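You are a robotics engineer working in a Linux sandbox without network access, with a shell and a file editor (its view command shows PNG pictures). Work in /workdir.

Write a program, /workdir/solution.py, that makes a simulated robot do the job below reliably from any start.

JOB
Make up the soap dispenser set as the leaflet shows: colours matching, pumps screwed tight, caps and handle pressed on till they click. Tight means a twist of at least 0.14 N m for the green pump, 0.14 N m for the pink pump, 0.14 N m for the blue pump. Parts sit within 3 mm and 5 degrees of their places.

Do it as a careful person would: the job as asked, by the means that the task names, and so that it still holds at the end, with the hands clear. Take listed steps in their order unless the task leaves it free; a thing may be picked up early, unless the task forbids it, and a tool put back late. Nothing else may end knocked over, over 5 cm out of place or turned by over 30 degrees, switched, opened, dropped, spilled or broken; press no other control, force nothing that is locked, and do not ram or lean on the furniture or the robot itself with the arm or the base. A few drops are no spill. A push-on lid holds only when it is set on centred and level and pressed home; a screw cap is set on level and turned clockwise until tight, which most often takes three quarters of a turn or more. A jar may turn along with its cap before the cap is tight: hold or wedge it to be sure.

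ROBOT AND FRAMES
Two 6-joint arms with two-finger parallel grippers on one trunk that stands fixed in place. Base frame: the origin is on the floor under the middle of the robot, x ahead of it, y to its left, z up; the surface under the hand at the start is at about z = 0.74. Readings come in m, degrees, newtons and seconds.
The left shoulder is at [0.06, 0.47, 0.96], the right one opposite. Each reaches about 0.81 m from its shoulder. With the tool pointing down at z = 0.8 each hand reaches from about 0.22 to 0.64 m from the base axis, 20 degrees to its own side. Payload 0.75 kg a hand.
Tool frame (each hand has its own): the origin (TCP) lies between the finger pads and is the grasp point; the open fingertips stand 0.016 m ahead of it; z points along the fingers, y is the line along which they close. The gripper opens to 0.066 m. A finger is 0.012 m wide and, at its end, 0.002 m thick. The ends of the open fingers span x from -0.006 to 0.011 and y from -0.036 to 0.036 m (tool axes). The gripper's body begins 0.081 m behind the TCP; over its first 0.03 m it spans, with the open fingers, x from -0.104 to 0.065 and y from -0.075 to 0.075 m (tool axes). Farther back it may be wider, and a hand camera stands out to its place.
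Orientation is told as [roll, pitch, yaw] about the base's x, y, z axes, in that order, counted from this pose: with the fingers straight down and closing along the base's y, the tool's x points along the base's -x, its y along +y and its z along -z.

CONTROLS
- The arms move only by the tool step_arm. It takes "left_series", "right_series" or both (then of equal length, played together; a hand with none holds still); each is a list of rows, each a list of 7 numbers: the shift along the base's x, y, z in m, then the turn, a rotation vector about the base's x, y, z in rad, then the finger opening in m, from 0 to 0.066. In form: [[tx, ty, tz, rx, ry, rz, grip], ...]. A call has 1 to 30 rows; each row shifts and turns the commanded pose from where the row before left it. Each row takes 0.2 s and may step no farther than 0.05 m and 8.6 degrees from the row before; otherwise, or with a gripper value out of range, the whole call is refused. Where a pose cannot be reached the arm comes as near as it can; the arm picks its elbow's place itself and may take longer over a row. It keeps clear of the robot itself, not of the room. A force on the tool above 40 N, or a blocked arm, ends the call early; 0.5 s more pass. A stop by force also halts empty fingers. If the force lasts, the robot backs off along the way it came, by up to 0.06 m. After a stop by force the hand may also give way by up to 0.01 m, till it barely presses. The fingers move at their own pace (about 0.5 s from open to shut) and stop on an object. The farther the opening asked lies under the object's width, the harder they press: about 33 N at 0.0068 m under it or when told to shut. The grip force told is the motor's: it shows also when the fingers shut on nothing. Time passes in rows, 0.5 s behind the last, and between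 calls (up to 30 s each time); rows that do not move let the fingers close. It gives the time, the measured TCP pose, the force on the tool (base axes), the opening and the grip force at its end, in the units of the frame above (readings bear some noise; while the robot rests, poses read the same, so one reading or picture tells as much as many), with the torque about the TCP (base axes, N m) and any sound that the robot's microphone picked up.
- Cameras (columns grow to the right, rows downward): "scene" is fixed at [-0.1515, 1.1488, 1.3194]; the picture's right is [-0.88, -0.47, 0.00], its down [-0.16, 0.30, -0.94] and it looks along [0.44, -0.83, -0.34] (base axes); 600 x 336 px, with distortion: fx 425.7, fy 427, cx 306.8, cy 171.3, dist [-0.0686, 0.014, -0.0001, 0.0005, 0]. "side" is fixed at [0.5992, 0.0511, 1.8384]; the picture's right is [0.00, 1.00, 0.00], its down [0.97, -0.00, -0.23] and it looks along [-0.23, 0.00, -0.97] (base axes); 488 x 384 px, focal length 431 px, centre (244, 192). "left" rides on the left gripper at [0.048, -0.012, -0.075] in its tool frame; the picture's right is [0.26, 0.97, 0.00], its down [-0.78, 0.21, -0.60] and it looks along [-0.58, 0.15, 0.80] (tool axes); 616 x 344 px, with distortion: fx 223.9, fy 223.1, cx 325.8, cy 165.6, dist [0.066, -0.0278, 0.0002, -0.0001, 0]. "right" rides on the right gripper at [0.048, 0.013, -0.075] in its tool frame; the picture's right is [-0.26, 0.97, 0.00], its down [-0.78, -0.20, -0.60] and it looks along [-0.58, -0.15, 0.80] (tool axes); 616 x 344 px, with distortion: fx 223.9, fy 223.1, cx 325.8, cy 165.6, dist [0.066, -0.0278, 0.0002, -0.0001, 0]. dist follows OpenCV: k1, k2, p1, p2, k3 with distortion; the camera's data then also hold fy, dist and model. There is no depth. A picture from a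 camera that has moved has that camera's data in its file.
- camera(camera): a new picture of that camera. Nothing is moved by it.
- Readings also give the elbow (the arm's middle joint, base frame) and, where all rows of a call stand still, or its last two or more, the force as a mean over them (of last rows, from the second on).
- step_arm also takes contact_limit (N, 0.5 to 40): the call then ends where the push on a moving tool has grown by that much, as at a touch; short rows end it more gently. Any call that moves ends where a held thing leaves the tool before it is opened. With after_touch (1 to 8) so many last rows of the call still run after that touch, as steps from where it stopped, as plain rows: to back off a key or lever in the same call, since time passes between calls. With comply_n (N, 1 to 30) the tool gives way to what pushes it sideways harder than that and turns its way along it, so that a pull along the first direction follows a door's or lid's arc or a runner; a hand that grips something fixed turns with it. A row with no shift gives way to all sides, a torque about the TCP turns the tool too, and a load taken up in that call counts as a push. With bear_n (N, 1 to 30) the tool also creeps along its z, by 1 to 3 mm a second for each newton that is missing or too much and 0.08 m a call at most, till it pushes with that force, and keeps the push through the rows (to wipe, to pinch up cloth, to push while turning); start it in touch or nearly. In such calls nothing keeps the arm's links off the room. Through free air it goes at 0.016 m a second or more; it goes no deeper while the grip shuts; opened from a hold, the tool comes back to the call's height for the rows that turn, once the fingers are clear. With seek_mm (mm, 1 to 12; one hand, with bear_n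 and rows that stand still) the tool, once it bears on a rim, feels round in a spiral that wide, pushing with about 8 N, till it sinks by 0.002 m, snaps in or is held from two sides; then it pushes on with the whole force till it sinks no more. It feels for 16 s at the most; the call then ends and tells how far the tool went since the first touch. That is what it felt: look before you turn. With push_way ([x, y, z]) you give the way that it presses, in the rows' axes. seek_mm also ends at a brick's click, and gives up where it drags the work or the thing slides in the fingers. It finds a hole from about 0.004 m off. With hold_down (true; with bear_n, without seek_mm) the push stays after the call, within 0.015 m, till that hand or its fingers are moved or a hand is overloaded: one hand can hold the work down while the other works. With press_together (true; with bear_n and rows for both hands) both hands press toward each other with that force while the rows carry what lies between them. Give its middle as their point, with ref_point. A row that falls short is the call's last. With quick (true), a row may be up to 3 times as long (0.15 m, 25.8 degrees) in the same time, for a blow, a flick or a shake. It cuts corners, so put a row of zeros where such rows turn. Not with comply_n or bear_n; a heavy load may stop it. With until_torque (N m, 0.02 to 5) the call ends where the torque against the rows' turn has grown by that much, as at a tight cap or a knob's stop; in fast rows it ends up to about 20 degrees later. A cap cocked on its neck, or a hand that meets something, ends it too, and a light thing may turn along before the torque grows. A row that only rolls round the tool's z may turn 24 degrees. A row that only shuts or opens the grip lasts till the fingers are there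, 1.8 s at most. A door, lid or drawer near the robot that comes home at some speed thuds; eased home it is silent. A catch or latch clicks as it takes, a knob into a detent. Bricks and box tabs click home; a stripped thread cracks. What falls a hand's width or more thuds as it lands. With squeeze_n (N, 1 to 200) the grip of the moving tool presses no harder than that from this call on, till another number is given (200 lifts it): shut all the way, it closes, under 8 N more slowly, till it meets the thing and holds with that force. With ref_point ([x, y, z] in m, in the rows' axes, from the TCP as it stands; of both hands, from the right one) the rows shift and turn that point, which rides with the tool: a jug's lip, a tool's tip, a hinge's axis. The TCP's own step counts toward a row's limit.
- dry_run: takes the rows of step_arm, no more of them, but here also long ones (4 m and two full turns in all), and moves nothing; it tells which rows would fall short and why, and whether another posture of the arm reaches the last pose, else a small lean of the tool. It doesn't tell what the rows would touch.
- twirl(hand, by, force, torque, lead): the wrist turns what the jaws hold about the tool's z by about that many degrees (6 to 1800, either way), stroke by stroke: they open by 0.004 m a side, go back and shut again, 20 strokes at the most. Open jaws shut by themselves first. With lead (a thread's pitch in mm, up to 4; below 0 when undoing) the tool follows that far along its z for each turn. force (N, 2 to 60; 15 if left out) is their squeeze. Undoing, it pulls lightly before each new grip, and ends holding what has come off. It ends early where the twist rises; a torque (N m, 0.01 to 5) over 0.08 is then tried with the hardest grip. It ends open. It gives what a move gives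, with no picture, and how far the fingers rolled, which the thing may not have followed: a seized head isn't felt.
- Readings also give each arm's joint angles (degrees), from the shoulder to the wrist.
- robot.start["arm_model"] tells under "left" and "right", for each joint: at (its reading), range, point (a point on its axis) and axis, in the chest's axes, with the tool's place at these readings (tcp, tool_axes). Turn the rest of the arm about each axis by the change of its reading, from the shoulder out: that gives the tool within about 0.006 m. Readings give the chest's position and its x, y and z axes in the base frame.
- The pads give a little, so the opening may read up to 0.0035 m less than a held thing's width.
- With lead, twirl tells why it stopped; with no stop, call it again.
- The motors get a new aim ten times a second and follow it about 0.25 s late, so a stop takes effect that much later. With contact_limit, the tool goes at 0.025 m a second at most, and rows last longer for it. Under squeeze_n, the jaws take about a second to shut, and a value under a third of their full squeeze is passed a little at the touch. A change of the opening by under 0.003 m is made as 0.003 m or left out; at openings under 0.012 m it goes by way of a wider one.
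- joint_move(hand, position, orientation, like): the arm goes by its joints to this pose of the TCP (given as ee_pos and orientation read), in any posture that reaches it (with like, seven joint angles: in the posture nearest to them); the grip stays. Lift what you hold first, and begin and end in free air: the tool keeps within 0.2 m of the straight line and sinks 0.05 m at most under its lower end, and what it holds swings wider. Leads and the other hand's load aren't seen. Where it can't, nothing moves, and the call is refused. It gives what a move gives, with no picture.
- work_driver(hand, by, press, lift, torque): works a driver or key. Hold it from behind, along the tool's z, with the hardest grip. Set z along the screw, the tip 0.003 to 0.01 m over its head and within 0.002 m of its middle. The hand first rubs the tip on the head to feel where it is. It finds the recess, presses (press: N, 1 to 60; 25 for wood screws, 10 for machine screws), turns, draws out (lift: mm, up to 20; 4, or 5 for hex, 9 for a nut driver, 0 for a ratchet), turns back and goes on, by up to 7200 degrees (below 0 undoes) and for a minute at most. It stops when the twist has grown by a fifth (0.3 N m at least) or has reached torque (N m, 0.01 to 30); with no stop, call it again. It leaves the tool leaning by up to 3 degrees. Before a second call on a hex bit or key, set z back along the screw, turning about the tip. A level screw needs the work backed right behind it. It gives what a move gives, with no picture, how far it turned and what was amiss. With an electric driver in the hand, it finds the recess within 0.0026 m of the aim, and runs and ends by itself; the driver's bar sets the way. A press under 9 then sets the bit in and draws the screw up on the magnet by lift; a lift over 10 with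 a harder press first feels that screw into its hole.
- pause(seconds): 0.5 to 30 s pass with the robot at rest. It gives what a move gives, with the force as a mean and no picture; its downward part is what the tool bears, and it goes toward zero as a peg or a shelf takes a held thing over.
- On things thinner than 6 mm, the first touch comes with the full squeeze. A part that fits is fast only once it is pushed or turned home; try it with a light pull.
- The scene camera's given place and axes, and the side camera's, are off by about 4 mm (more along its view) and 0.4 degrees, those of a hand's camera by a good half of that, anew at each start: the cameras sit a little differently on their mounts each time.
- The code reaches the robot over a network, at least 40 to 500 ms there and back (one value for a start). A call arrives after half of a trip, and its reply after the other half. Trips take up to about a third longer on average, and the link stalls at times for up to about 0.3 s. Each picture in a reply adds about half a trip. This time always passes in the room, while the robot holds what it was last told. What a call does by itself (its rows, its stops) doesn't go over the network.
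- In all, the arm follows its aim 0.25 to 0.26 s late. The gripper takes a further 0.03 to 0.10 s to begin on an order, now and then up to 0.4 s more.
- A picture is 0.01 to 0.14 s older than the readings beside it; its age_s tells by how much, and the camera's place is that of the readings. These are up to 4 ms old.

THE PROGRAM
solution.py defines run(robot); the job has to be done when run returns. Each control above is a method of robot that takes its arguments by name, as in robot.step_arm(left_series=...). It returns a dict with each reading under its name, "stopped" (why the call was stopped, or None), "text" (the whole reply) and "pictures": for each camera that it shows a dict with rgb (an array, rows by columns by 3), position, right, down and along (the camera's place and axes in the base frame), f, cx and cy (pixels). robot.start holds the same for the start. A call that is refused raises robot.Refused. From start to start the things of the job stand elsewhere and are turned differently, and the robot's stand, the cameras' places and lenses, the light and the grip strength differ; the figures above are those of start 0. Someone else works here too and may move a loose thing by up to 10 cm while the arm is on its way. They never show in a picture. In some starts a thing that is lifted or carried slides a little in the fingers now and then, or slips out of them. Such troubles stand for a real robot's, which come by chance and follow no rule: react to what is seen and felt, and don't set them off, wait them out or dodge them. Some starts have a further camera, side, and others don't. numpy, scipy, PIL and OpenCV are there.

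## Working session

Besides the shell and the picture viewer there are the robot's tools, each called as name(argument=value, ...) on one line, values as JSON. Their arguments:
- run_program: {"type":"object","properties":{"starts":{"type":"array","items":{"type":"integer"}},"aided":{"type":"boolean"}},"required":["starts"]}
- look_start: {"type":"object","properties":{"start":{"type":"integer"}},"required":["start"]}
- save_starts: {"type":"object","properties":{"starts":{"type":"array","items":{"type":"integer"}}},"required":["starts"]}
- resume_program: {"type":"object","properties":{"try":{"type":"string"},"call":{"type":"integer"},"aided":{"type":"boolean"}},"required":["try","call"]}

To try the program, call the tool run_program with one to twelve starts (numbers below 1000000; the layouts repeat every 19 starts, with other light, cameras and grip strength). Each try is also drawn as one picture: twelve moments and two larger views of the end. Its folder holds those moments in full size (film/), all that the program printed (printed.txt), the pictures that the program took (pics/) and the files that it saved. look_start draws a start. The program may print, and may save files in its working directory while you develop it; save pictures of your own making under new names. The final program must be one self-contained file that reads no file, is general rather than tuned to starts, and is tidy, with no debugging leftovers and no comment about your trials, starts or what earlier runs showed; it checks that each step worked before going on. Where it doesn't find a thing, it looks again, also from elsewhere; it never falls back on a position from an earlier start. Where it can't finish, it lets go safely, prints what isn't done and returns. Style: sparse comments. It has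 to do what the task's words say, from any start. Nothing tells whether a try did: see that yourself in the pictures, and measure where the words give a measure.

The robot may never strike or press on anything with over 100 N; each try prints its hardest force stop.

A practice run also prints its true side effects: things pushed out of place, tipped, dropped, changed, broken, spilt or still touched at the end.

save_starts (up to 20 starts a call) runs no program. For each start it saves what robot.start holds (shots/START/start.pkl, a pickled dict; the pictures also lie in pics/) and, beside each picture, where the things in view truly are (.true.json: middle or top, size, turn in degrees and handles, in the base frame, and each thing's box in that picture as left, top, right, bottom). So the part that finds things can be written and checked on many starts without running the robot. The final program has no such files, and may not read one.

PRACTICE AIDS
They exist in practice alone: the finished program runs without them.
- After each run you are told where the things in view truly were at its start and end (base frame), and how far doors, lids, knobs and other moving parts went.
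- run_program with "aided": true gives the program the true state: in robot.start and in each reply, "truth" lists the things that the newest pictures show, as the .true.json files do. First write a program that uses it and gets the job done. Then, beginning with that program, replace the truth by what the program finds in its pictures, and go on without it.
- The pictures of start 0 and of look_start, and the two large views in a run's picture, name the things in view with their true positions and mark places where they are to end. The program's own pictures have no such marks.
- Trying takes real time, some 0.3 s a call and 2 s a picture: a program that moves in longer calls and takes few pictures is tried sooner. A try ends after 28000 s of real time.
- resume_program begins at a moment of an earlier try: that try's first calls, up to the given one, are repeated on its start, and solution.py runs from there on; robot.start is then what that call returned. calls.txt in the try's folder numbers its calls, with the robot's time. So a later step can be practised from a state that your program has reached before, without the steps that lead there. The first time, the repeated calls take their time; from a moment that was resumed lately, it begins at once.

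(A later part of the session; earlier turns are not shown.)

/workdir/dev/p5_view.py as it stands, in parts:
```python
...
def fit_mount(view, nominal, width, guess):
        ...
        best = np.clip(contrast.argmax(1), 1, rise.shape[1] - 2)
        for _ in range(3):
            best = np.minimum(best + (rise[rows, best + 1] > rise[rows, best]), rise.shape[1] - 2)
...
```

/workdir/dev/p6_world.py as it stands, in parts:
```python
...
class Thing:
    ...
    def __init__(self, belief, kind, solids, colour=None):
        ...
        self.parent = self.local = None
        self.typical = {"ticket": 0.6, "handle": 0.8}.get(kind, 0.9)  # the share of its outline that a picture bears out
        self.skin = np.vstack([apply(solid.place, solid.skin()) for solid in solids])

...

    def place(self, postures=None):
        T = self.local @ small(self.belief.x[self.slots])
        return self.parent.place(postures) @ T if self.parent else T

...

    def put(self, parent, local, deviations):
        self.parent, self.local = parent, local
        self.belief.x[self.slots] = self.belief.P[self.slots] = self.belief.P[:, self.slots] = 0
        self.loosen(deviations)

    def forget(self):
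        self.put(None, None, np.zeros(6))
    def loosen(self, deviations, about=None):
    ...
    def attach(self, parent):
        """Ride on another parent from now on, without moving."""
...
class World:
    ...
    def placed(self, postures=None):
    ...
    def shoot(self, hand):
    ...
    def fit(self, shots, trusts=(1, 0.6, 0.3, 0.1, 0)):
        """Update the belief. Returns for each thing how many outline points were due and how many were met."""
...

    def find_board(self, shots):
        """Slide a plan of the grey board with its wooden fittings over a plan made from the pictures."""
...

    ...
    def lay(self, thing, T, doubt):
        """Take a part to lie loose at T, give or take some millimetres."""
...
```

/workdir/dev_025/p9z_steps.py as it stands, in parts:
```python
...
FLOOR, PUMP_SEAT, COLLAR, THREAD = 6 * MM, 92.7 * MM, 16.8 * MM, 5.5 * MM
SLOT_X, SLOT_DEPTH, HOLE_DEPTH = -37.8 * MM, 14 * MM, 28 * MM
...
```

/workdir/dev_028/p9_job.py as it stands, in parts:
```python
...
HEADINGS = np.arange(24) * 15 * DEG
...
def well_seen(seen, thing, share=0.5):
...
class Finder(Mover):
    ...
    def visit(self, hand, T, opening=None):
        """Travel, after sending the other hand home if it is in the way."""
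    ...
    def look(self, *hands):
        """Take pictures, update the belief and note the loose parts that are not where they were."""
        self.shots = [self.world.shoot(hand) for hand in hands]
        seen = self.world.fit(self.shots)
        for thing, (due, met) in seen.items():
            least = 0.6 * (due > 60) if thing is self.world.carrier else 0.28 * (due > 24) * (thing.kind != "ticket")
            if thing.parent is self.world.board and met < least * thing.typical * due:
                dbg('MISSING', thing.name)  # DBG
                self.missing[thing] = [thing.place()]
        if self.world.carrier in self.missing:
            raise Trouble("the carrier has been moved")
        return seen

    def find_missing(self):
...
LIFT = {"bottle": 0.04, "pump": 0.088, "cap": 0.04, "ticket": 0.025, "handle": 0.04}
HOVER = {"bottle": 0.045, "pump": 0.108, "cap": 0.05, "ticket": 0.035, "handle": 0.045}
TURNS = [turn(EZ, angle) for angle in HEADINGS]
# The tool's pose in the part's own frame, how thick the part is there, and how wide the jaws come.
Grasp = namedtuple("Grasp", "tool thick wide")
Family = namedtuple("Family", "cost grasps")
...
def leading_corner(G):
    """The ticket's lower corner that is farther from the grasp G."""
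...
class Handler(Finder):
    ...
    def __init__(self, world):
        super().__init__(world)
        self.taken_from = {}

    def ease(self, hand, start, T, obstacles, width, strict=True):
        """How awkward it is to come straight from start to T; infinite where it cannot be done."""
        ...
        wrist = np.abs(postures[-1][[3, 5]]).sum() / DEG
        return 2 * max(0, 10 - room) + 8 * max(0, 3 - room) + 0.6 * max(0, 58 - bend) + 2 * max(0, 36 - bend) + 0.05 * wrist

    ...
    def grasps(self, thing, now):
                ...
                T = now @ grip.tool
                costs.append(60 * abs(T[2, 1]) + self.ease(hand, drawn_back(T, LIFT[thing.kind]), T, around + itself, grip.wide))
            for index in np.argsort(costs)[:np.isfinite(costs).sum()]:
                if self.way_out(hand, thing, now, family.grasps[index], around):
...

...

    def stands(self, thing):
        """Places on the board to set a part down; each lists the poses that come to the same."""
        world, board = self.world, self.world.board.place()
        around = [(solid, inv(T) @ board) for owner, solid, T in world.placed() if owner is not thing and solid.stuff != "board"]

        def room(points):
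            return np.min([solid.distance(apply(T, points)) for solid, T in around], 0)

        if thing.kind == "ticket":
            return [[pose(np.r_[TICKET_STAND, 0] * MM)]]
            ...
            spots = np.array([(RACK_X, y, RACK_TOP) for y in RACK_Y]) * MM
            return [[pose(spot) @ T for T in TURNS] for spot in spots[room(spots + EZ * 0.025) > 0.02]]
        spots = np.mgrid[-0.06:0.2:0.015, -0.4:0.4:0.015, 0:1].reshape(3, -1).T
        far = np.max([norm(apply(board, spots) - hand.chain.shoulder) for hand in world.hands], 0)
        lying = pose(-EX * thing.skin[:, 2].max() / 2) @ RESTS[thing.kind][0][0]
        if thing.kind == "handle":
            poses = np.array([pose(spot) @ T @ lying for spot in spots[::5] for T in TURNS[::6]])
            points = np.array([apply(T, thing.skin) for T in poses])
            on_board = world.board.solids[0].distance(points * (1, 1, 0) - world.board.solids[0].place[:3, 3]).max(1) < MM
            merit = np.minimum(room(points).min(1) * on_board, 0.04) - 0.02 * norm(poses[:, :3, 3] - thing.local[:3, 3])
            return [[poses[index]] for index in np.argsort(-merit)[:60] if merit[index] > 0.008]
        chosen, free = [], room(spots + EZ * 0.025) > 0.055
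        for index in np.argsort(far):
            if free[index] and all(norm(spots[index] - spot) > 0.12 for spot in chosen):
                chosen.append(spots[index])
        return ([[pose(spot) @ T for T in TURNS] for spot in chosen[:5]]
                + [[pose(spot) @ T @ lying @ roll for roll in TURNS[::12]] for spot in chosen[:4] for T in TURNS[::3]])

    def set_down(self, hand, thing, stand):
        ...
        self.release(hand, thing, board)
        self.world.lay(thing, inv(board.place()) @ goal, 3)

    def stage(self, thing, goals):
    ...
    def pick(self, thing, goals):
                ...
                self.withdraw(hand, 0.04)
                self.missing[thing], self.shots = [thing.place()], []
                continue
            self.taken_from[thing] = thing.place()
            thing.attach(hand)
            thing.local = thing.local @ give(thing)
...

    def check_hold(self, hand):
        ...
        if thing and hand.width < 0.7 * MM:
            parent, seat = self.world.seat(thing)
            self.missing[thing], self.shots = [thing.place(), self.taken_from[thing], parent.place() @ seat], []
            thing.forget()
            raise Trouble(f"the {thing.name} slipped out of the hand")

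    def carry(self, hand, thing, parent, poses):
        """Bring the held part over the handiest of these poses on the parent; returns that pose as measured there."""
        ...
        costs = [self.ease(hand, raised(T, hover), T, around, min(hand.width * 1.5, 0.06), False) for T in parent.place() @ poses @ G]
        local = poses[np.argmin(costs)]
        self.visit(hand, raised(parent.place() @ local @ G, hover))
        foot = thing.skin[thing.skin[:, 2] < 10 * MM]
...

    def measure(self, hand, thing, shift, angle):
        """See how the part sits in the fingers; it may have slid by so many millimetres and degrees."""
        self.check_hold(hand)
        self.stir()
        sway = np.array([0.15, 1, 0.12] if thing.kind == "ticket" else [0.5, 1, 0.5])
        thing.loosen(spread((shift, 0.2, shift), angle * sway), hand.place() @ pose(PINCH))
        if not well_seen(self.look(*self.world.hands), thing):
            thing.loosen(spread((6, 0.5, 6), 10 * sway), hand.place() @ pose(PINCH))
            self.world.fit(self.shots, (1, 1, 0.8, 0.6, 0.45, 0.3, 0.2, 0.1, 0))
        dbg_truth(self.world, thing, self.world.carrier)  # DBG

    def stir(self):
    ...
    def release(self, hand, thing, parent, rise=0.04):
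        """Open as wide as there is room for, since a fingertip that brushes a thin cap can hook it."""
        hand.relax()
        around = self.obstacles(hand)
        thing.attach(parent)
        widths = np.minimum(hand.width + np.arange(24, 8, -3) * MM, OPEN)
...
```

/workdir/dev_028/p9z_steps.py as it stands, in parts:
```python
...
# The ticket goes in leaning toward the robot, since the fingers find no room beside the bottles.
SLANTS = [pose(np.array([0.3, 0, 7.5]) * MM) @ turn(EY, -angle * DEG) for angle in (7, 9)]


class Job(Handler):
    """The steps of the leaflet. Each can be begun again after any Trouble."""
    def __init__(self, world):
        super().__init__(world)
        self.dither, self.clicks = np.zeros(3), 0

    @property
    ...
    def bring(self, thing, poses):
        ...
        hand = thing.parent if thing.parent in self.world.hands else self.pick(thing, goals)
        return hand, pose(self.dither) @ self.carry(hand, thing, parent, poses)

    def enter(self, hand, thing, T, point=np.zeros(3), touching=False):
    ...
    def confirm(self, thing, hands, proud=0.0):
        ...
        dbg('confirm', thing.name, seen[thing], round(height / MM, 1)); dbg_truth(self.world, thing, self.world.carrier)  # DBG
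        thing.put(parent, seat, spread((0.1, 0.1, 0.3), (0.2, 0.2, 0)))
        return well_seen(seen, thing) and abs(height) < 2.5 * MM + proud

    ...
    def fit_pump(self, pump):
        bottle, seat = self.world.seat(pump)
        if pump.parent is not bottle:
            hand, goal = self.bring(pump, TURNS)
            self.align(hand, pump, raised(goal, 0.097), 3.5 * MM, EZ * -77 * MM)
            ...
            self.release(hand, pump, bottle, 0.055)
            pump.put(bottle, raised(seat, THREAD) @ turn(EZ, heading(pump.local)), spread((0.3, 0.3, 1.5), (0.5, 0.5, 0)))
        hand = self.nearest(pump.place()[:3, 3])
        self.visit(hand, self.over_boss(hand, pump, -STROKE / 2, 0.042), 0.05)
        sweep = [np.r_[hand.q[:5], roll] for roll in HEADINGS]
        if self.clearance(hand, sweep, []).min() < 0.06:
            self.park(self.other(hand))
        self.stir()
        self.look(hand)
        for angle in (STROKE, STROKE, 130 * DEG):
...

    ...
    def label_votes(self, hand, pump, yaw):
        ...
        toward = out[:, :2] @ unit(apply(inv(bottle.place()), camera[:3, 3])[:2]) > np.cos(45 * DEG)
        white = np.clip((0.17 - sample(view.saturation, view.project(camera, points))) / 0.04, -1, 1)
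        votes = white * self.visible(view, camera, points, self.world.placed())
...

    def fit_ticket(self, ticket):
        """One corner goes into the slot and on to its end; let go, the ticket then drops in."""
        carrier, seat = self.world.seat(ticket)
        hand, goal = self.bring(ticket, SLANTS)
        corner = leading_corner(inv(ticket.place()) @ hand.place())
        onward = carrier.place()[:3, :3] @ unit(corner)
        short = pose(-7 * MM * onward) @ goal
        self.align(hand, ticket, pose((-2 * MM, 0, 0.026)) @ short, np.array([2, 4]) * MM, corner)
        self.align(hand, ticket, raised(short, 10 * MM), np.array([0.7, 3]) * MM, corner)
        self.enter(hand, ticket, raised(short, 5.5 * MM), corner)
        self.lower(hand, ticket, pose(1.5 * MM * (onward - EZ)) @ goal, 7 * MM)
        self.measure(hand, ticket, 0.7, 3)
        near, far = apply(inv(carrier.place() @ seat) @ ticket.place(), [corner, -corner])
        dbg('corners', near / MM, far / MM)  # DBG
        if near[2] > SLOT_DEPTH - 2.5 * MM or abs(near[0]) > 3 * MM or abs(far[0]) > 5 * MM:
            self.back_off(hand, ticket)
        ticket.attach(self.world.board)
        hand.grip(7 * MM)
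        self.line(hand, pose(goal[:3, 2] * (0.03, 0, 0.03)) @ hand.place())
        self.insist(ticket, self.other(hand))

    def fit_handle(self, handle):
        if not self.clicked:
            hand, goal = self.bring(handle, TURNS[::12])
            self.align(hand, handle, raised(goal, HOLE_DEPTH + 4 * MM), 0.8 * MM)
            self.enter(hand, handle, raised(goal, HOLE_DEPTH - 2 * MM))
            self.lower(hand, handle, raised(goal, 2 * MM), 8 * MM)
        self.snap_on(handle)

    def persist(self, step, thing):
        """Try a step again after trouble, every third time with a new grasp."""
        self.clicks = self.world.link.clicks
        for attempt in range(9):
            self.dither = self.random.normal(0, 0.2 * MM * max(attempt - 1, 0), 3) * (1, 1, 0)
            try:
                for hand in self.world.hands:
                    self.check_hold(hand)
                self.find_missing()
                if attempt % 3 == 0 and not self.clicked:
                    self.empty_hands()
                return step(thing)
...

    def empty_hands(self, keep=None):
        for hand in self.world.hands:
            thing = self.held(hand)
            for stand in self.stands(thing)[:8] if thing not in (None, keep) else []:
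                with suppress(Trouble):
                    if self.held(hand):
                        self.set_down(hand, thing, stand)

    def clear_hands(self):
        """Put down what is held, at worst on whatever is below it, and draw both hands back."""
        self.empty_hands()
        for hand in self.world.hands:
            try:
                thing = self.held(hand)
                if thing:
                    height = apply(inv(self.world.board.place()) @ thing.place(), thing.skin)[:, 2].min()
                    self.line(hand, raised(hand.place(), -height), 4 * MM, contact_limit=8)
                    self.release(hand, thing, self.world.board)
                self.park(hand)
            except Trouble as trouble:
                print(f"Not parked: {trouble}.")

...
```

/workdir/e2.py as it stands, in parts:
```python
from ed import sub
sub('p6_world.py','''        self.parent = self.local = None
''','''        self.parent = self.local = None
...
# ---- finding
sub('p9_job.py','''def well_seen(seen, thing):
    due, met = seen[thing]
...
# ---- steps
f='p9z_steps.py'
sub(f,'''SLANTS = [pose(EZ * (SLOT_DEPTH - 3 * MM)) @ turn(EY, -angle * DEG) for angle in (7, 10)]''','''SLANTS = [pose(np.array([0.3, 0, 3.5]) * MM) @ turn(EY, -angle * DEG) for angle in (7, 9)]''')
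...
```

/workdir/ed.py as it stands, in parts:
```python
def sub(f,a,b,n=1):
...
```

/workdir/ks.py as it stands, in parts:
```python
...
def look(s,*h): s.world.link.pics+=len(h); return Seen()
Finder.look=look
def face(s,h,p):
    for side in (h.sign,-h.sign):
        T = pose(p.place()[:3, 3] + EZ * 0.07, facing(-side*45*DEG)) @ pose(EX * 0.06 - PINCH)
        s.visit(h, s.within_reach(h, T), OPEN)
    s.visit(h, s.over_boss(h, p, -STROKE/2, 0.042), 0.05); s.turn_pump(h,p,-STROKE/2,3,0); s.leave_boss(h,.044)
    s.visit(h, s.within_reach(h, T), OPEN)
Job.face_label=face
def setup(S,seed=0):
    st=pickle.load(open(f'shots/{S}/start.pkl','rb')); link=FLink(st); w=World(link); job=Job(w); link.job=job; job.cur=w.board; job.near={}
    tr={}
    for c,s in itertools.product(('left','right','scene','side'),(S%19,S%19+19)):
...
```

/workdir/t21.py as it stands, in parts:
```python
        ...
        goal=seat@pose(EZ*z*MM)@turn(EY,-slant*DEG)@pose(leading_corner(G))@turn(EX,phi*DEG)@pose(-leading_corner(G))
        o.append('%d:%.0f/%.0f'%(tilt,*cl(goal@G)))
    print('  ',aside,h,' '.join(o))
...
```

```bash
cd /workdir && python3 - <<'E'
from ed import sub
# ---- world
sub('p6_world.py','''    def find_board(self, shots):''','''    def best_fit(self, thing, shots, starts, deviations, about=None):
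        """Fit from several poses of a thing on its parent, and keep the one that the pictures bear out best."""
        belief, kept, results = self.belief, (self.belief.x, self.belief.P), []
        for local in starts:
            belief.x, belief.P = map(np.copy, kept)
            thing.put(thing.parent, local, deviations, about)
            seen = self.fit(shots, (1, 1, 0.6, 0.3, 0.1, 0))
            results.append((seen[thing][1] / (seen[thing][0] + 10), seen, local, belief.x, belief.P))
        _, seen, thing.local, belief.x, belief.P = max(results, key=lambda result: result[0])
        return seen

    def find_board(self, shots):''')
sub('p6_world.py','''    def put(self, parent, local, deviations):''','''    def put(self, parent, local, deviations, about=None):''')
sub('p6_world.py','''        self.loosen(deviations)

''','''        self.loosen(deviations, about)

''')
sub('p6_world.py','''    def place(self, postures=None):
        T = self.local''','''    def rides_on(self, other):
        return self is other or isinstance(self.parent, Thing) and self.parent.rides_on(other)

    def place(self, postures=None):
        T = self.local''')
sub('p6_world.py','''{"ticket": 0.6, "handle": 0.8}''','''{"ticket": 0.7, "handle": 0.8}''')
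# ---- finder
sub('p9_job.py','''        self.shots = [self.world.shoot(hand) for hand in hands]
        seen = self.world.fit(self.shots)
        for thing, (due, met) in seen.items():
            least = 0.6 * (due > 60) if thing is self.world.carrier else 0.28 * (due > 24) * (thing.kind != "ticket")
            if thing.parent is self.world.board and met < least * thing.typical * due:
                dbg('MISSING', thing.name)  # DBG
                self.missing[thing] = [thing.place()]
        if self.world.carrier in self.missing:
            raise Trouble("the carrier has been moved")
        return seen
''','''        self.shots, carrier = [self.world.shoot(hand) for hand in hands], self.world.carrier
        seen = self.world.fit(self.shots)
        tallies = [(thing, *seen[thing], 24, 0.28) for thing in seen if thing.kind not in ("ticket", "carrier")]
        loaded = np.sum([seen[thing] for thing in seen if thing.rides_on(carrier)], 0)
        for thing, due, met, enough, share in tallies + [(carrier, *seen[carrier], 60, 0.6), (carrier, *loaded, 60, 0.3)]:
            if thing.parent is self.world.board and due > enough and met < share * thing.typical * due:
                dbg('MISSING', thing.name)  # DBG
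                self.missing[thing] = [thing.place()]
        if carrier in self.missing:
            raise Trouble("the carrier has been moved")
        return seen
''')
# ---- handler
sub('p9_job.py','''        self.taken_from = {}
''','''        self.taken_from, self.taken_width = {}, {}
        self.attempt = 0  # choices grow more random with each failed attempt at a step
''')
sub('p9_job.py','''8 * max(0, 3 - room)''','''8 * max(0, 4 - room)''')
sub('p9_job.py','''                costs.append(60 * abs(T[2, 1]) + self.ease(hand, drawn_back(T, LIFT[thing.kind]), T, around + itself, grip.wide))
''','''                cost = self.ease(hand, drawn_back(T, LIFT[thing.kind]), T, around + itself, grip.wide)
                costs.append(cost + 60 * abs(T[2, 1]) + self.random.uniform(0, 10 * self.attempt))
''')
sub('p9_job.py','''    def stands(self, thing):
        """Places on the board to set a part down; each lists the poses that come to the same."""
        world, board = self.world, self.world.board.place()
        around = [(solid, inv(T) @ board) for owner, solid, T in world.placed() if owner is not thing and solid.stuff != "board"]

        def room(points):
            return np.min([solid.distance(apply(T, points)) for solid, T in around], 0)

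''','''    def room(self, thing, points):
        """How far points in the board's frame are from all that stands on it, but for this part."""
        return np.min([solid.distance(apply(inv(T) @ self.world.board.place(), points))
                       for owner, solid, T in self.world.placed() if owner is not thing and solid.stuff != "board"], 0)

    def clearings(self, thing):
        """Free spots on the board, first those that both hands reach best."""
        world, chosen, free = self.world, [], self.room(thing, SPOTS + EZ * 0.025) > 0.055
        far = np.max([norm(apply(world.board.place(), SPOTS) - hand.chain.shoulder) for hand in world.hands], 0)
        for index in np.argsort(far):
            if free[index] and all(norm(SPOTS[index] - spot) > 0.12 for spot in chosen):
                chosen.append(SPOTS[index])
        return chosen

    def stands(self, thing):
        """Places on the board to set a part down; each lists the poses that come to the same."""
''')
sub('p9_job.py','''spots[room(spots + EZ * 0.025) > 0.02]]
        spots = np.mgrid[-0.06:0.2:0.015, -0.4:0.4:0.015, 0:1].reshape(3, -1).T
        far = np.max([norm(apply(board, spots) - hand.chain.shoulder) for hand in world.hands], 0)
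''','''spots[self.room(thing, spots + EZ * 0.025) > 0.02]]
''')
sub('p9_job.py','''            poses = np.array([pose(spot) @ T @ lying for spot in spots[::5] for T in TURNS[::6]])
            points = np.array([apply(T, thing.skin) for T in poses])
            on_board = world.board.solids[0].distance(points * (1, 1, 0) - world.board.solids[0].place[:3, 3]).max(1) < MM
            merit = np.minimum(room(points).min(1) * on_board, 0.04) - 0.02 * norm(poses[:, :3, 3] - thing.local[:3, 3])
            return [[poses[index]] for index in np.argsort(-merit)[:60] if merit[index] > 0.008]
        chosen, free = [], room(spots + EZ * 0.025) > 0.055
        for index in np.argsort(far):
            if free[index] and all(norm(spots[index] - spot) > 0.12 for spot in chosen):
                chosen.append(spots[index])
        return ([[pose(spot) @ T for T in TURNS] for spot in chosen[:5]]
                + [[pose(spot) @ T @ lying @ roll for roll in TURNS[::12]] for spot in chosen[:4] for T in TURNS[::3]])
''','''            poses = np.array([pose(spot) @ T @ lying for spot in SPOTS[::5] for T in TURNS[::6]])
            points, slab = np.array([apply(T, thing.skin) for T in poses]), self.world.board.solids[0]
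            on_board = slab.distance(points * (1, 1, 0) - slab.place[:3, 3]).max(1) < MM
            merit = np.minimum(self.room(thing, points).min(1) * on_board, 0.04) - 0.02 * norm((poses - thing.local)[:, :3, 3])
            return [[poses[index]] for index in np.argsort(-merit)[:60] if merit[index] > 0.008]
        spots = self.clearings(thing)
        return ([[pose(spot) @ T for T in TURNS] for spot in spots[:5]]
                + [[pose(spot) @ T @ lying @ roll for roll in TURNS[::12]] for spot in spots[:4] for T in TURNS[::3]])
''')
sub('p9_job.py','''TURNS = [turn(EZ, angle) for angle in HEADINGS]
''','''TURNS = [turn(EZ, angle) for angle in HEADINGS]
SPOTS = np.mgrid[-0.06:0.2:0.015, -0.4:0.4:0.015, 0:1].reshape(3, -1).T
''')
sub('p9_job.py','''        self.world.lay(thing, inv(board.place()) @ goal, 3)
''','''        self.world.lay(thing, min(stand, key=lambda T: norm(between(board.place() @ T, goal))), 3)

    def put_away(self, hand, thing):
        """Lower a part that may hang by its very top on to a free spot, or else on to what is below, and let go."""
        board = self.world.board
        slid = apply(thing.place(), thing.skin)[:, 2].max() - apply(hand.place(), PINCH)[2]
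        thing.put(hand, inv(hand.place()) @ raised(thing.place(), -slid), np.zeros(6))
        points = apply(thing.place(), thing.skin)
        foot = np.r_[points.mean(0)[:2], points[:, 2].min() - 0.02]
        for spot in self.clearings(thing):
            with suppress(Trouble):
                self.visit(hand, self.within_reach(hand, pose(apply(board.place(), spot) - foot) @ hand.place()))
                break
        height = apply(inv(board.place()) @ thing.place(), thing.skin)[:, 2].min() + slid
        self.line(hand, self.within_reach(hand, raised(hand.place(), -height)), 4 * MM, contact_limit=8)
        self.release(hand, thing, board)
        self.lose(thing)

    def lose(self, thing):
        """Note that a part has to be looked for: where it last was, where it came from and where it belongs."""
        parent, seat = self.world.seat(thing)
        self.missing[thing], self.shots = [thing.place(), self.taken_from[thing], parent.place() @ seat], []
        thing.forget()
''')
sub('p9_job.py','''                self.missing[thing], self.shots = [thing.place()], []
                continue
            self.taken_from[thing] = thing.place()
''','''                self.missing[thing], self.shots = [thing.place()], []
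                continue
            self.taken_from[thing], self.taken_width[thing] = thing.place(), hand.width
''')
sub('p9_job.py','''            parent, seat = self.world.seat(thing)
            self.missing[thing], self.shots = [thing.place(), self.taken_from[thing], parent.place() @ seat], []
            thing.forget()
            raise Trouble(f"the {thing.name} slipped out of the hand")
''','''            self.lose(thing)
            raise Trouble(f"the {thing.name} slipped out of the hand")
        if thing and hand.width < self.taken_width[thing] - 12 * MM:
            self.put_away(hand, thing)
            raise Trouble(f"the {thing.name} slid far in the fingers")
''')
sub('p9_job.py','''        local = poses[np.argmin(costs)]
''','''        if not np.isfinite(min(costs)):
            raise Trouble(f"the {thing.name} cannot be set down in this grasp")
        local = poses[np.argmin(costs)]
''')
sub('p9_job.py','''        thing.loosen(spread((shift, 0.2, shift), angle * sway), hand.place() @ pose(PINCH))
        if not well_seen(self.look(*self.world.hands), thing):
            thing.loosen(spread((6, 0.5, 6), 10 * sway), hand.place() @ pose(PINCH))
            self.world.fit(self.shots, (1, 1, 0.8, 0.6, 0.45, 0.3, 0.2, 0.1, 0))
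        dbg_truth(self.world, thing, self.world.carrier)  # DBG
''','''        pinch = hand.place() @ pose(PINCH)
        swung = [pose(PINCH) @ turn(EY, swing * DEG) @ inv(pinch) @ thing.place() for swing in range(-30, 31, 15)]
        thing.loosen(spread((shift, 0.2, shift), angle * sway), pinch)
        seen = self.look(*self.world.hands)
        if not well_seen(seen, thing, 0.6):
            seen = self.world.best_fit(thing, self.shots, swung, spread((6, 0.5, 6), 8 * sway), pinch)
        dbg_truth(self.world, thing, self.world.carrier)  # DBG
        if not well_seen(seen, thing):
            raise Trouble(f"the {thing.name} does not show in the fingers")
''')
# ---- steps
sub('p9z_steps.py','''        self.dither, self.clicks = np.zeros(3), 0
''','''        self.clicks = 0
''')
sub('p9z_steps.py','''        return hand, pose(self.dither) @ self.carry(hand, thing, parent, poses)
''','''        dither = self.random.normal(0, 0.2 * MM * max(self.attempt - 1, 0), 3) * (1, 1, 0)
        return hand, pose(dither) @ self.carry(hand, thing, parent, poses)

    def off_seat(self, thing):
        """A part's pose in the frame of its seat."""
        parent, seat = self.world.seat(thing)
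        return inv(parent.place() @ seat) @ thing.place()

    def is_set_in(self, thing):
        T = self.off_seat(thing)
        return thing.parent not in self.world.hands and norm(T[:3, 3] * (2, 1.5, 1)) < 0.012 and lean(T) < 20 * DEG
''')
sub('p9z_steps.py','''        parent, seat = self.world.seat(thing)
        hand.relax()
        rise = (parent.place() @ seat - thing.place())[2, 3] + 0.8 * HOVER[thing.kind]
        self.withdraw(hand, max(rise, 5 * MM))
''','''        hand.relax()
        self.withdraw(hand, max(0.8 * HOVER[thing.kind] - self.off_seat(thing)[2, 3], 0.012))
''')
sub('p9z_steps.py','''        thing.put(parent, seat, spread((0.1, 0.1, 0.3), (0.2, 0.2, 0)))
''','''        thing.put(parent, raised(seat, np.clip(height, -proud, proud)), spread((0.1, 0.1, 0.3), (0.2, 0.2, 0)))
''')
sub('p9z_steps.py','''        bottle, seat = self.world.seat(pump)
        if pump.parent is not bottle:
''','''        bottle = self.world.bottles[pump.colour]
        if not self.is_set_in(pump):
''')
sub('p9z_steps.py','''            pump.put(bottle, raised(seat, THREAD) @ turn(EZ, heading(pump.local)), spread((0.3, 0.3, 1.5), (0.5, 0.5, 0)))
''','')
sub('p9z_steps.py','''        self.stir()
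        self.look(hand)
        for angle in (STROKE''','''        self.insist(pump, hand, THREAD)
        for angle in (STROKE''')
sub('p9z_steps.py','''        sweep = [np.r_[hand.q[:5], roll] for roll in HEADINGS]
        if self.clearance(hand, sweep, []).min() < 0.06:
            self.park(self.other(hand))
        self.insist(pump, hand, THREAD)
''','''        self.insist(pump, hand, THREAD)
        sweep = [np.r_[hand.q[:5], roll] for roll in HEADINGS]
        if self.clearance(hand, sweep, [], sinks=(0, -0.05)).min() < 0.06:
            self.park(self.other(hand))
''')
sub('p9z_steps.py','''        white = np.clip((0.17 - sample''','''        toward &= out[:, 0] < -np.cos(71 * DEG)  # farther round, the next bottle tints the label
        white = np.clip((0.21 - sample''')
a=open('dev/p9z_steps.py').read(); i=a.index('    def fit_ticket'); j=a.index('    def fit_handle')
sub('p9z_steps.py',a[i:j],'''    def fit_ticket(self, ticket):
        if not self.is_set_in(ticket):
            self.slot_ticket(ticket)
        hand = self.nearest(ticket.place()[:3, 3])
        for _ in range(4):
            T = self.see_ticket(hand, ticket)
            if lean(T) < 2.5 * DEG and T[2, 3] < 2.5 * MM:
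                return
            if abs(T[1, 2]) > np.sin(2.5 * DEG):
                self.unhook_ticket(hand, -np.sign(T[1, 2]))
            else:
                self.settle(hand, self.at_slot(hand, -20 * hand.sign, 39.3), MM, PINCH)
                hand.grip(8 * MM)
                hand.grip(22 * MM)
        raise Trouble("the ticket does not stand straight")

    def slot_ticket(self, ticket):
        """One corner goes into the slot and on to its end; let go, the ticket then drops in."""
        hand, goal = self.bring(ticket, SLANTS)
        corner = leading_corner(inv(ticket.place()) @ hand.place())
        onward = self.world.carrier.place()[:3, :3] @ unit(corner)
        short = pose(-6 * MM * onward) @ goal
        self.align(hand, ticket, pose((-2 * MM, 0, 0.026)) @ short, np.array([2, 4]) * MM, corner)
        self.align(hand, ticket, raised(short, 10 * MM), np.array([0.7, 3]) * MM, corner)
        self.enter(hand, ticket, raised(short, 6 * MM), corner)
        for tries_left in (3, 2, 1, 0):
            sink = apply(self.off_seat(ticket), corner)[2] - SLANTS[0][2, 3]
            self.line(hand, pose(8 * MM * onward - sink * EZ) @ hand.place(), 2.5 * MM)
            self.measure(hand, ticket, 0.7, 3)
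            near, far = apply(self.off_seat(ticket), [corner, -corner])
            dbg('corners', near / MM, far / MM, hand.reading('wrist_force'))  # DBG
            if near[2] > SLOT_DEPTH - 2.5 * MM or abs(near[0]) > 3.5 * MM or abs(far[0]) > 5 * MM:
                self.back_off(hand, ticket)
            if abs(far[1]) < 36 * MM:
                break
        ticket.attach(self.world.board)
        hand.grip(7 * MM)
        self.line(hand, pose(goal[:3, 2] * (0.03, 0, 0.03)) @ hand.place())
        ticket.put(*self.world.seat(ticket), np.zeros(6))

    def at_slot(self, hand, y, z):
        """The pinch y millimetres along the slot and z over its floor, with the hand leaning away from the caps."""
        carrier, seat = self.world.seat(self.world.ticket)
        axes = about_y(-35 * DEG) @ facing(-hand.sign * 90 * DEG)
        return carrier.place() @ seat @ pose(np.array([-1.3, y, z]) * MM, axes) @ pose(-PINCH)

    def see_ticket(self, hand, ticket):
        """The ticket's pose in the frame of its seat: standing in the slot, or hanging on either end of it."""
        carrier, seat = self.world.seat(ticket)
        self.visit(hand, self.at_slot(hand, -20 * hand.sign, 72), 22 * MM)
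        self.stir()
        ticket.attach(carrier)
        starts = [raised(seat, abs(side) * 7 * MM) @ turn(EX, side * 12 * DEG) for side in (0, 1, -1)]
        seen = self.world.best_fit(ticket, [self.world.shoot(hand)], starts, spread((0.4, 1.5, 1), (3, 4, 0.3)))
        dbg('ticket', seen[ticket], self.off_seat(ticket)[:3, 3] / MM, self.off_seat(ticket)[:2, 2] / DEG); dbg_truth(self.world, ticket)  # DBG
        if not well_seen(seen, ticket):
            self.lose(ticket)
            raise Trouble("the ticket is not in its slot")
        return self.off_seat(ticket)

    def unhook_ticket(self, hand, side):
        """Push the edge that hangs on the slot's end inward with the shut fingertips."""
        self.visit(hand, self.at_slot(hand, 50 * side, 72), MM)
        self.settle(hand, self.at_slot(hand, 50 * side, 38), 1.5 * MM, PINCH)
        for y in (33, 50):
            self.line(hand, self.at_slot(hand, y * side, 38), 3 * MM)

''')
sub('p9z_steps.py','for tries_left in (3, 2, 1, 0):','for _ in range(3):')
sub('p9z_steps.py','''        for attempt in range(9):
            self.dither = self.random.normal(0, 0.2 * MM * max(attempt - 1, 0), 3) * (1, 1, 0)
''','''        for self.attempt in range(9):
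''')
sub('p9z_steps.py','''if attempt % 3 == 0''','''if self.attempt % 3 == 0''')
a=open('dev/p9z_steps.py').read(); i=a.index('    def empty_hands'); j=a.index('\n\ndef run')
sub('p9z_steps.py',a[i:j],'''    def empty_hands(self, keep=None):
        for hand in self.world.hands:
            thing = self.held(hand)
            if thing in (None, keep):
                continue
            for stand in self.stands(thing)[:6]:
                with suppress(Trouble):
                    if self.held(hand):
                        self.set_down(hand, thing, stand)
            if self.held(hand):
                self.put_away(hand, thing)

    def clear_hands(self):
        """Put down what is held, and draw both hands back."""
        for hand in self.world.hands:
            try:
                self.empty_hands()
                self.park(hand)
            except Trouble as trouble:
                print(f"Not parked: {trouble}.")
''')
E
python3 - <<'E'
s=open('/workdir/ks.py').read()
s=s.replace("Finder.look=look\n","Finder.look=look\nWorld.shoot=lambda *a:None\ndef bf(s,t,sh,starts,*a): t.put(t.parent,starts[0],np.zeros(6)); return Seen()\nWorld.best_fit=bf\n_ft=Job.fit_ticket\ndef ft(s,t):\n    _ft(s,t); h=s.nearest(t.place()[:3,3])\n    for side in (1,-1): s.unhook_ticket(h,side); s.see_ticket(h,t)\n    s.settle(h,s.at_slot(h,-20*h.sign,39.3),MM,PINCH); s.see_ticket(h,t)\nJob.fit_ticket=ft\n")
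open('/workdir/ks.py','w').write(s)
E
./build.sh; cat ksall.sh; (python3 ks.py 17 9 > /tmp/a.txt 2>&1 & python3 ks.py 15 6 > /tmp/b.txt 2>&1; wait; cat /tmp/a.txt /tmp/b.txt)
```

```text
#!/bin/bash
cd /workdir; ./build.sh; export OMP_NUM_THREADS=1 OPENBLAS_NUM_THREADS=1
timeout 560 python3 ks.py 0 1 2 3 4 5 6 7 8 9 > /tmp/a.txt 2>&1 &
timeout 560 python3 ks.py 10 11 12 13 14 15 16 17 18 > /tmp/b.txt 2>&1; wait; cat /tmp/a.txt /tmp/b.txt | sed 's/np.float64//g'
17 [0.41 0.08] b:3l0 b:4l0 b:12l5 p:74r45 p:56r30 p:41r22 c:63r45 c:93r22 c:23r22 t:27l15 h:10l0 | calls 363 rows 3209 pics 55 cpu 48 {('ticket', ('green bottle', 'l', 'travel', 'visit')): np.float64(0.4)}
9 [ 0.41 -0.02] b:8l5 b:28l22x4 b:36l22 p:46r22 p:32r12 p:20r0 c:28r22 c:72r38 c:1r0 t:82l30 h:131l90 | calls 383 rows 3640 pics 59 cpu 75 {('pink bottle', ('board', 'handle', 'l', 'line', 'set_down')): np.float64(0.1), ('pink bottle', ('board', 'handle', 'l', 'relax', 'release')): np.float64(0.1), ('ticket', ('pink bottle', 'pink pump', 'pink cap', 'r', 'travel', 'visit')): np.float64(-5.8), ('ticket', ('blue bottle', 'r', 'travel', 'visit')): np.float64(0.4)}
15 [ 0.31 -0.07] b:8l0 b:42l22 b:38l30 p:17r0 p:15r0 p:16r0 c:1r0 c:1r0 c:1r0 t:26r15 h:34l24 | calls 362 rows 3463 pics 55 cpu 99 {('ticket', ('board', 'r', 'line', 'settle')): np.float64(-7.7), ('ticket', ('board', 'r', 'correct', 'settle')): np.float64(-7.7), ('ticket', ('board', 'r', 'line', 'unhook_ticket')): np.float64(-7.7), ('ticket', ('board', 'r', 'travel', 'visit')): np.float64(-8.3), ('ticket', ('blue bottle', 'r', 'travel', 'visit')): np.float64(0.4)}
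6 [ 0.41 -0.12] b:31l22 b:51l45x4 b:79l52 p:24r5 p:15r0 p:15r0 c:15r5 c:3r0 c:3r0 t:29r15 h:146l90 | calls 381 rows 3481 pics 59 cpu 53 {('pink bottle', ('board', 'handle', 'l', 'line', 'set_down')): np.float64(0.1), ('pink bottle', ('board', 'handle', 'l', 'relax', 'release')): np.float64(0.1), ('ticket', ('blue bottle', 'r', 'travel', 'visit')): np.float64(0.4)}
```

```bash
cd /workdir && cat > t42.py <<'E'
from ks import *
for S in (15,9):
  w,job=setup(S)
  for t in w.things[4:]: t.put(*w.seat(t),np.zeros(6))
  seat=w.carrier.place()@w.seat(w.ticket)[1]; h=job.nearest(seat[:3,3]); ob=job.obstacles(h,[w.ticket])
  print(S,h.side)
  for y in (-20,29):
   for slant in (15,20,25,28,31,35):
    o=[]
    for tilt in (0,15,30,45,55,65):
        T=seat@pose(np.array([-1.3,y*h.sign,39])*MM,about_y(-slant*DEG)@facing(-h.sign*90*DEG,tilt*DEG))@pose(-PINCH); q=h.solve(T)
        o.append('%d:%s'%(tilt,'--' if q is None else '%.0f/%.0f'%tuple(job.clearance(h,[q],b,.022,sinks=())[0]/MM for b in ([x for x in ob if x[0] is not PLINTH],[x for x in ob if x[0] is PLINTH]))))
    print(' y',y,'slant',slant,' '.join(o))
E
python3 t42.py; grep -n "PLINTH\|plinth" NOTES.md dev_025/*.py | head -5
```

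```text
15 right
 y -20 slant 15 0:-9/24 15:-16/23 30:-- 45:-- 55:-- 65:-25/33
 y -20 slant 20 0:-6/14 15:-10/14 30:-- 45:-26/21 55:-28/26 65:-24/31
 y -20 slant 25 0:-2/5 15:-2/6 30:-4/10 45:-18/17 55:-22/23 65:-22/29
 y -20 slant 28 0:-0/0 15:1/2 30:-2/7 45:-- 55:-18/21 65:-21/28
 y -20 slant 31 0:3/-3 15:2/-2 30:-0/4 45:-13/12 55:-14/20 65:-18/25
 y -20 slant 35 0:3/-8 15:3/-6 30:1/0 45:-12/10 55:-- 65:-15/19
 y 29 slant 15 0:-9/24 15:-16/23 30:-- 45:-- 55:-10/30 65:-11/33
 y 29 slant 20 0:-6/14 15:-11/14 30:-- 45:-7/21 55:-9/26 65:-11/31
 y 29 slant 25 0:-2/5 15:-6/6 30:-4/10 45:-6/17 55:-8/23 65:-10/29
 y 29 slant 28 0:1/0 15:-5/2 30:-3/7 45:-5/14 55:-7/21 65:-9/28
 y 29 slant 31 0:6/-3 15:-1/-2 30:0/4 45:-- 55:-6/19 65:-9/24
 y 29 slant 35 0:8/-8 15:6/-6 30:2/0 45:-- 55:-5/11 65:-8/18
9 right
 y -20 slant 15 0:-9/100 15:-16/100 30:-13/100 45:-34/100 55:-26/100 65:-25/100
 y -20 slant 20 0:-6/100 15:-10/100 30:-8/100 45:-26/100 55:-- 65:--
 y -20 slant 25 0:-2/100 15:-2/100 30:-4/100 45:-18/100 55:-22/100 65:-22/100
 y -20 slant 28 0:-0/100 15:1/100 30:-2/100 45:-13/100 55:-18/100 65:-21/100
 y -20 slant 31 0:3/97 15:2/98 30:-0/100 45:-13/100 55:-14/100 65:-18/100
 y -20 slant 35 0:3/92 15:3/94 30:1/97 45:-12/100 55:-11/100 65:-15/100
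 y 29 slant 15 0:-9/100 15:-16/100 30:-15/100 45:-9/100 55:-10/100 65:--
 y 29 slant 20 0:-6/100 15:-11/100 30:-10/100 45:-7/100 55:-- 65:-11/100
 y 29 slant 25 0:-2/100 15:-6/100 30:-- 45:-6/100 55:-8/100 65:-10/100
 y 29 slant 28 0:1/100 15:-5/100 30:-- 45:-5/100 55:-7/100 65:-9/100
 y 29 slant 31 0:6/97 15:-1/98 30:0/100 45:-3/100 55:-6/100 65:-9/100
 y 29 slant 35 0:8/92 15:6/94 30:2/97 45:-2/100 55:-5/100 65:-8/100
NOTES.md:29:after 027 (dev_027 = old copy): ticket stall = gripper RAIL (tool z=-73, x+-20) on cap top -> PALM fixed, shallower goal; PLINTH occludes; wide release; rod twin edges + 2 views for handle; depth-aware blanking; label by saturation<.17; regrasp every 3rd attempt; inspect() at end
dev_025/p4_parts.py:86:PLINTH = Box("none", (-500, 150), (-700, 700), (0, 860))
dev_025/p7_move.py:36:        return solids + [(PLINTH, PLINTH.place)]
```

```bash
cd /workdir && python3 - <<'E'
from ed import sub
a=open('dev/p9z_steps.py').read(); i=a.index('    def fit_ticket'); j=a.index('    def slot_ticket')
sub('p9z_steps.py',a[i:j],'''    def fit_ticket(self, ticket):
        if not self.is_set_in(ticket):
            self.slot_ticket(ticket)
        hand = self.nearest(ticket.place()[:3, 3])
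        for _ in range(4):
            T = self.see_ticket(hand, ticket)
            if lean(T) < (2.5 + self.attempt) * DEG and T[2, 3] < 2.5 * MM:
                return
            self.poke_ticket(hand, *max(POKES, key=lambda poke: unit(poke[1]) @ T[:3, 2]))
        raise Trouble("the ticket does not stand straight")

''')
a=open('dev/p9z_steps.py').read(); i=a.index('    def at_slot'); j=a.index('    def see_ticket')
sub('p9z_steps.py',a[i:j],'''    def at_slot(self, point):
        """The pinch at a point given in millimetres from the ticket's seat, with the hand leaning away from the caps."""
        carrier, seat = self.world.seat(self.world.ticket)
        return carrier.place() @ seat @ pose(np.array(point) * MM, facing(0, 25 * DEG)) @ pose(-PINCH)

''')
sub('p9z_steps.py','self.visit(hand, self.at_slot(hand, -20 * hand.sign, 72), 22 * MM)','self.visit(hand, self.at_slot((-14, 0, 75)), OPEN)')
sub('p9z_steps.py','spread((0.4, 1.5, 1), (3, 4, 0.3))','spread((0.3, 1.5, 0.4), (3, 4, 0.3))')
a=open('dev/p9z_steps.py').read(); i=a.index('    def unhook_ticket'); j=a.index('    def fit_handle')
sub('p9z_steps.py',a[i:j],'''    def poke_ticket(self, hand, stop, run_up):
        start = self.at_slot(stop + run_up)
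        self.visit(hand, raised(start, 0.025), MM)
        self.settle(hand, start, MM, PINCH)
        self.line(hand, self.at_slot(stop), 1.5 * MM)
        self.line(hand, start, 3 * MM)
        self.withdraw(hand, 0.02)

''')
sub('p9z_steps.py','''for angle in (7, 9)]
''','''for angle in (7, 9)]
# For each side that the ticket may lean or hang to: where shut fingers stop to right it, and their run-up (mm).
POKES = np.array([[(-5.3, 0, 40), (-7, 0, 0)], [(8.7, 27, 47), (6, 0, 0)], [(0, 34, 40), (0, 16, 0)], [(0, -34, 40), (0, -16, 0)]])
''')
sub('p9z_steps.py','unit(poke[1]) @ T[:3, 2]))','unit(poke[1]) @ (T[0, 2], T[2, 1], 0)))')
s=open('/workdir/ks.py').read(); i=s.index("    for side in (1,-1): s.unhook"); j=s.index("Job.fit_ticket=ft")
open('/workdir/ks.py','w').write(s[:i]+"    for p in POKES: s.poke_ticket(h,*p); s.see_ticket(h,t)\n"+s[j:])
E
./build.sh; (python3 ks.py 17 9 > /tmp/a.txt 2>&1 & python3 ks.py 15 10 > /tmp/b.txt 2>&1; wait; cat /tmp/a.txt /tmp/b.txt | sed 's/np.float64//g')
```

```text
17 [0.41 0.08] b:3l0 b:4l0 b:12l5 p:74r45 p:56r30 p:41r22 c:63r45 c:93r22 c:23r22 t:27l15 h:10l0 | calls 375 rows 3267 pics 55 cpu 47 {('ticket', ('green bottle', 'pink bottle', 'l', 'travel', 'visit')): (-5.1)}
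9 [ 0.41 -0.02] b:8l5 b:28l22x4 b:36l22 p:46r22 p:32r12 p:20r0 c:28r22 c:72r38 c:1r0 t:82l30 h:131l90 | calls 395 rows 3696 pics 59 cpu 83 {('pink bottle', ('board', 'handle', 'l', 'line', 'set_down')): (0.1), ('pink bottle', ('board', 'handle', 'l', 'relax', 'release')): (0.1), ('ticket', ('green bottle', 'pink bottle', 'r', 'travel', 'visit')): (-5.1)}
15 [ 0.31 -0.07] b:8l0 b:42l22 b:38l30 p:17r0 p:15r0 p:16r0 c:1r0 c:1r0 c:1r0 t:26r15 h:34l24 | calls 374 rows 3527 pics 55 cpu 94 {('ticket', ('green bottle', 'pink bottle', 'r', 'travel', 'visit')): (-5.1)}
10 [ 0.31 -0.02] b:3l0 b:8l5 b:23l12 p:31r12 p:16r0 p:15r0 c:13r12 c:1r0 c:0r0 t:25l15 h:18l8 | calls 375 rows 3441 pics 55 cpu 104 {('ticket', ('green bottle', 'pink bottle', 'r', 'travel', 'visit')): (-5.1)}
```

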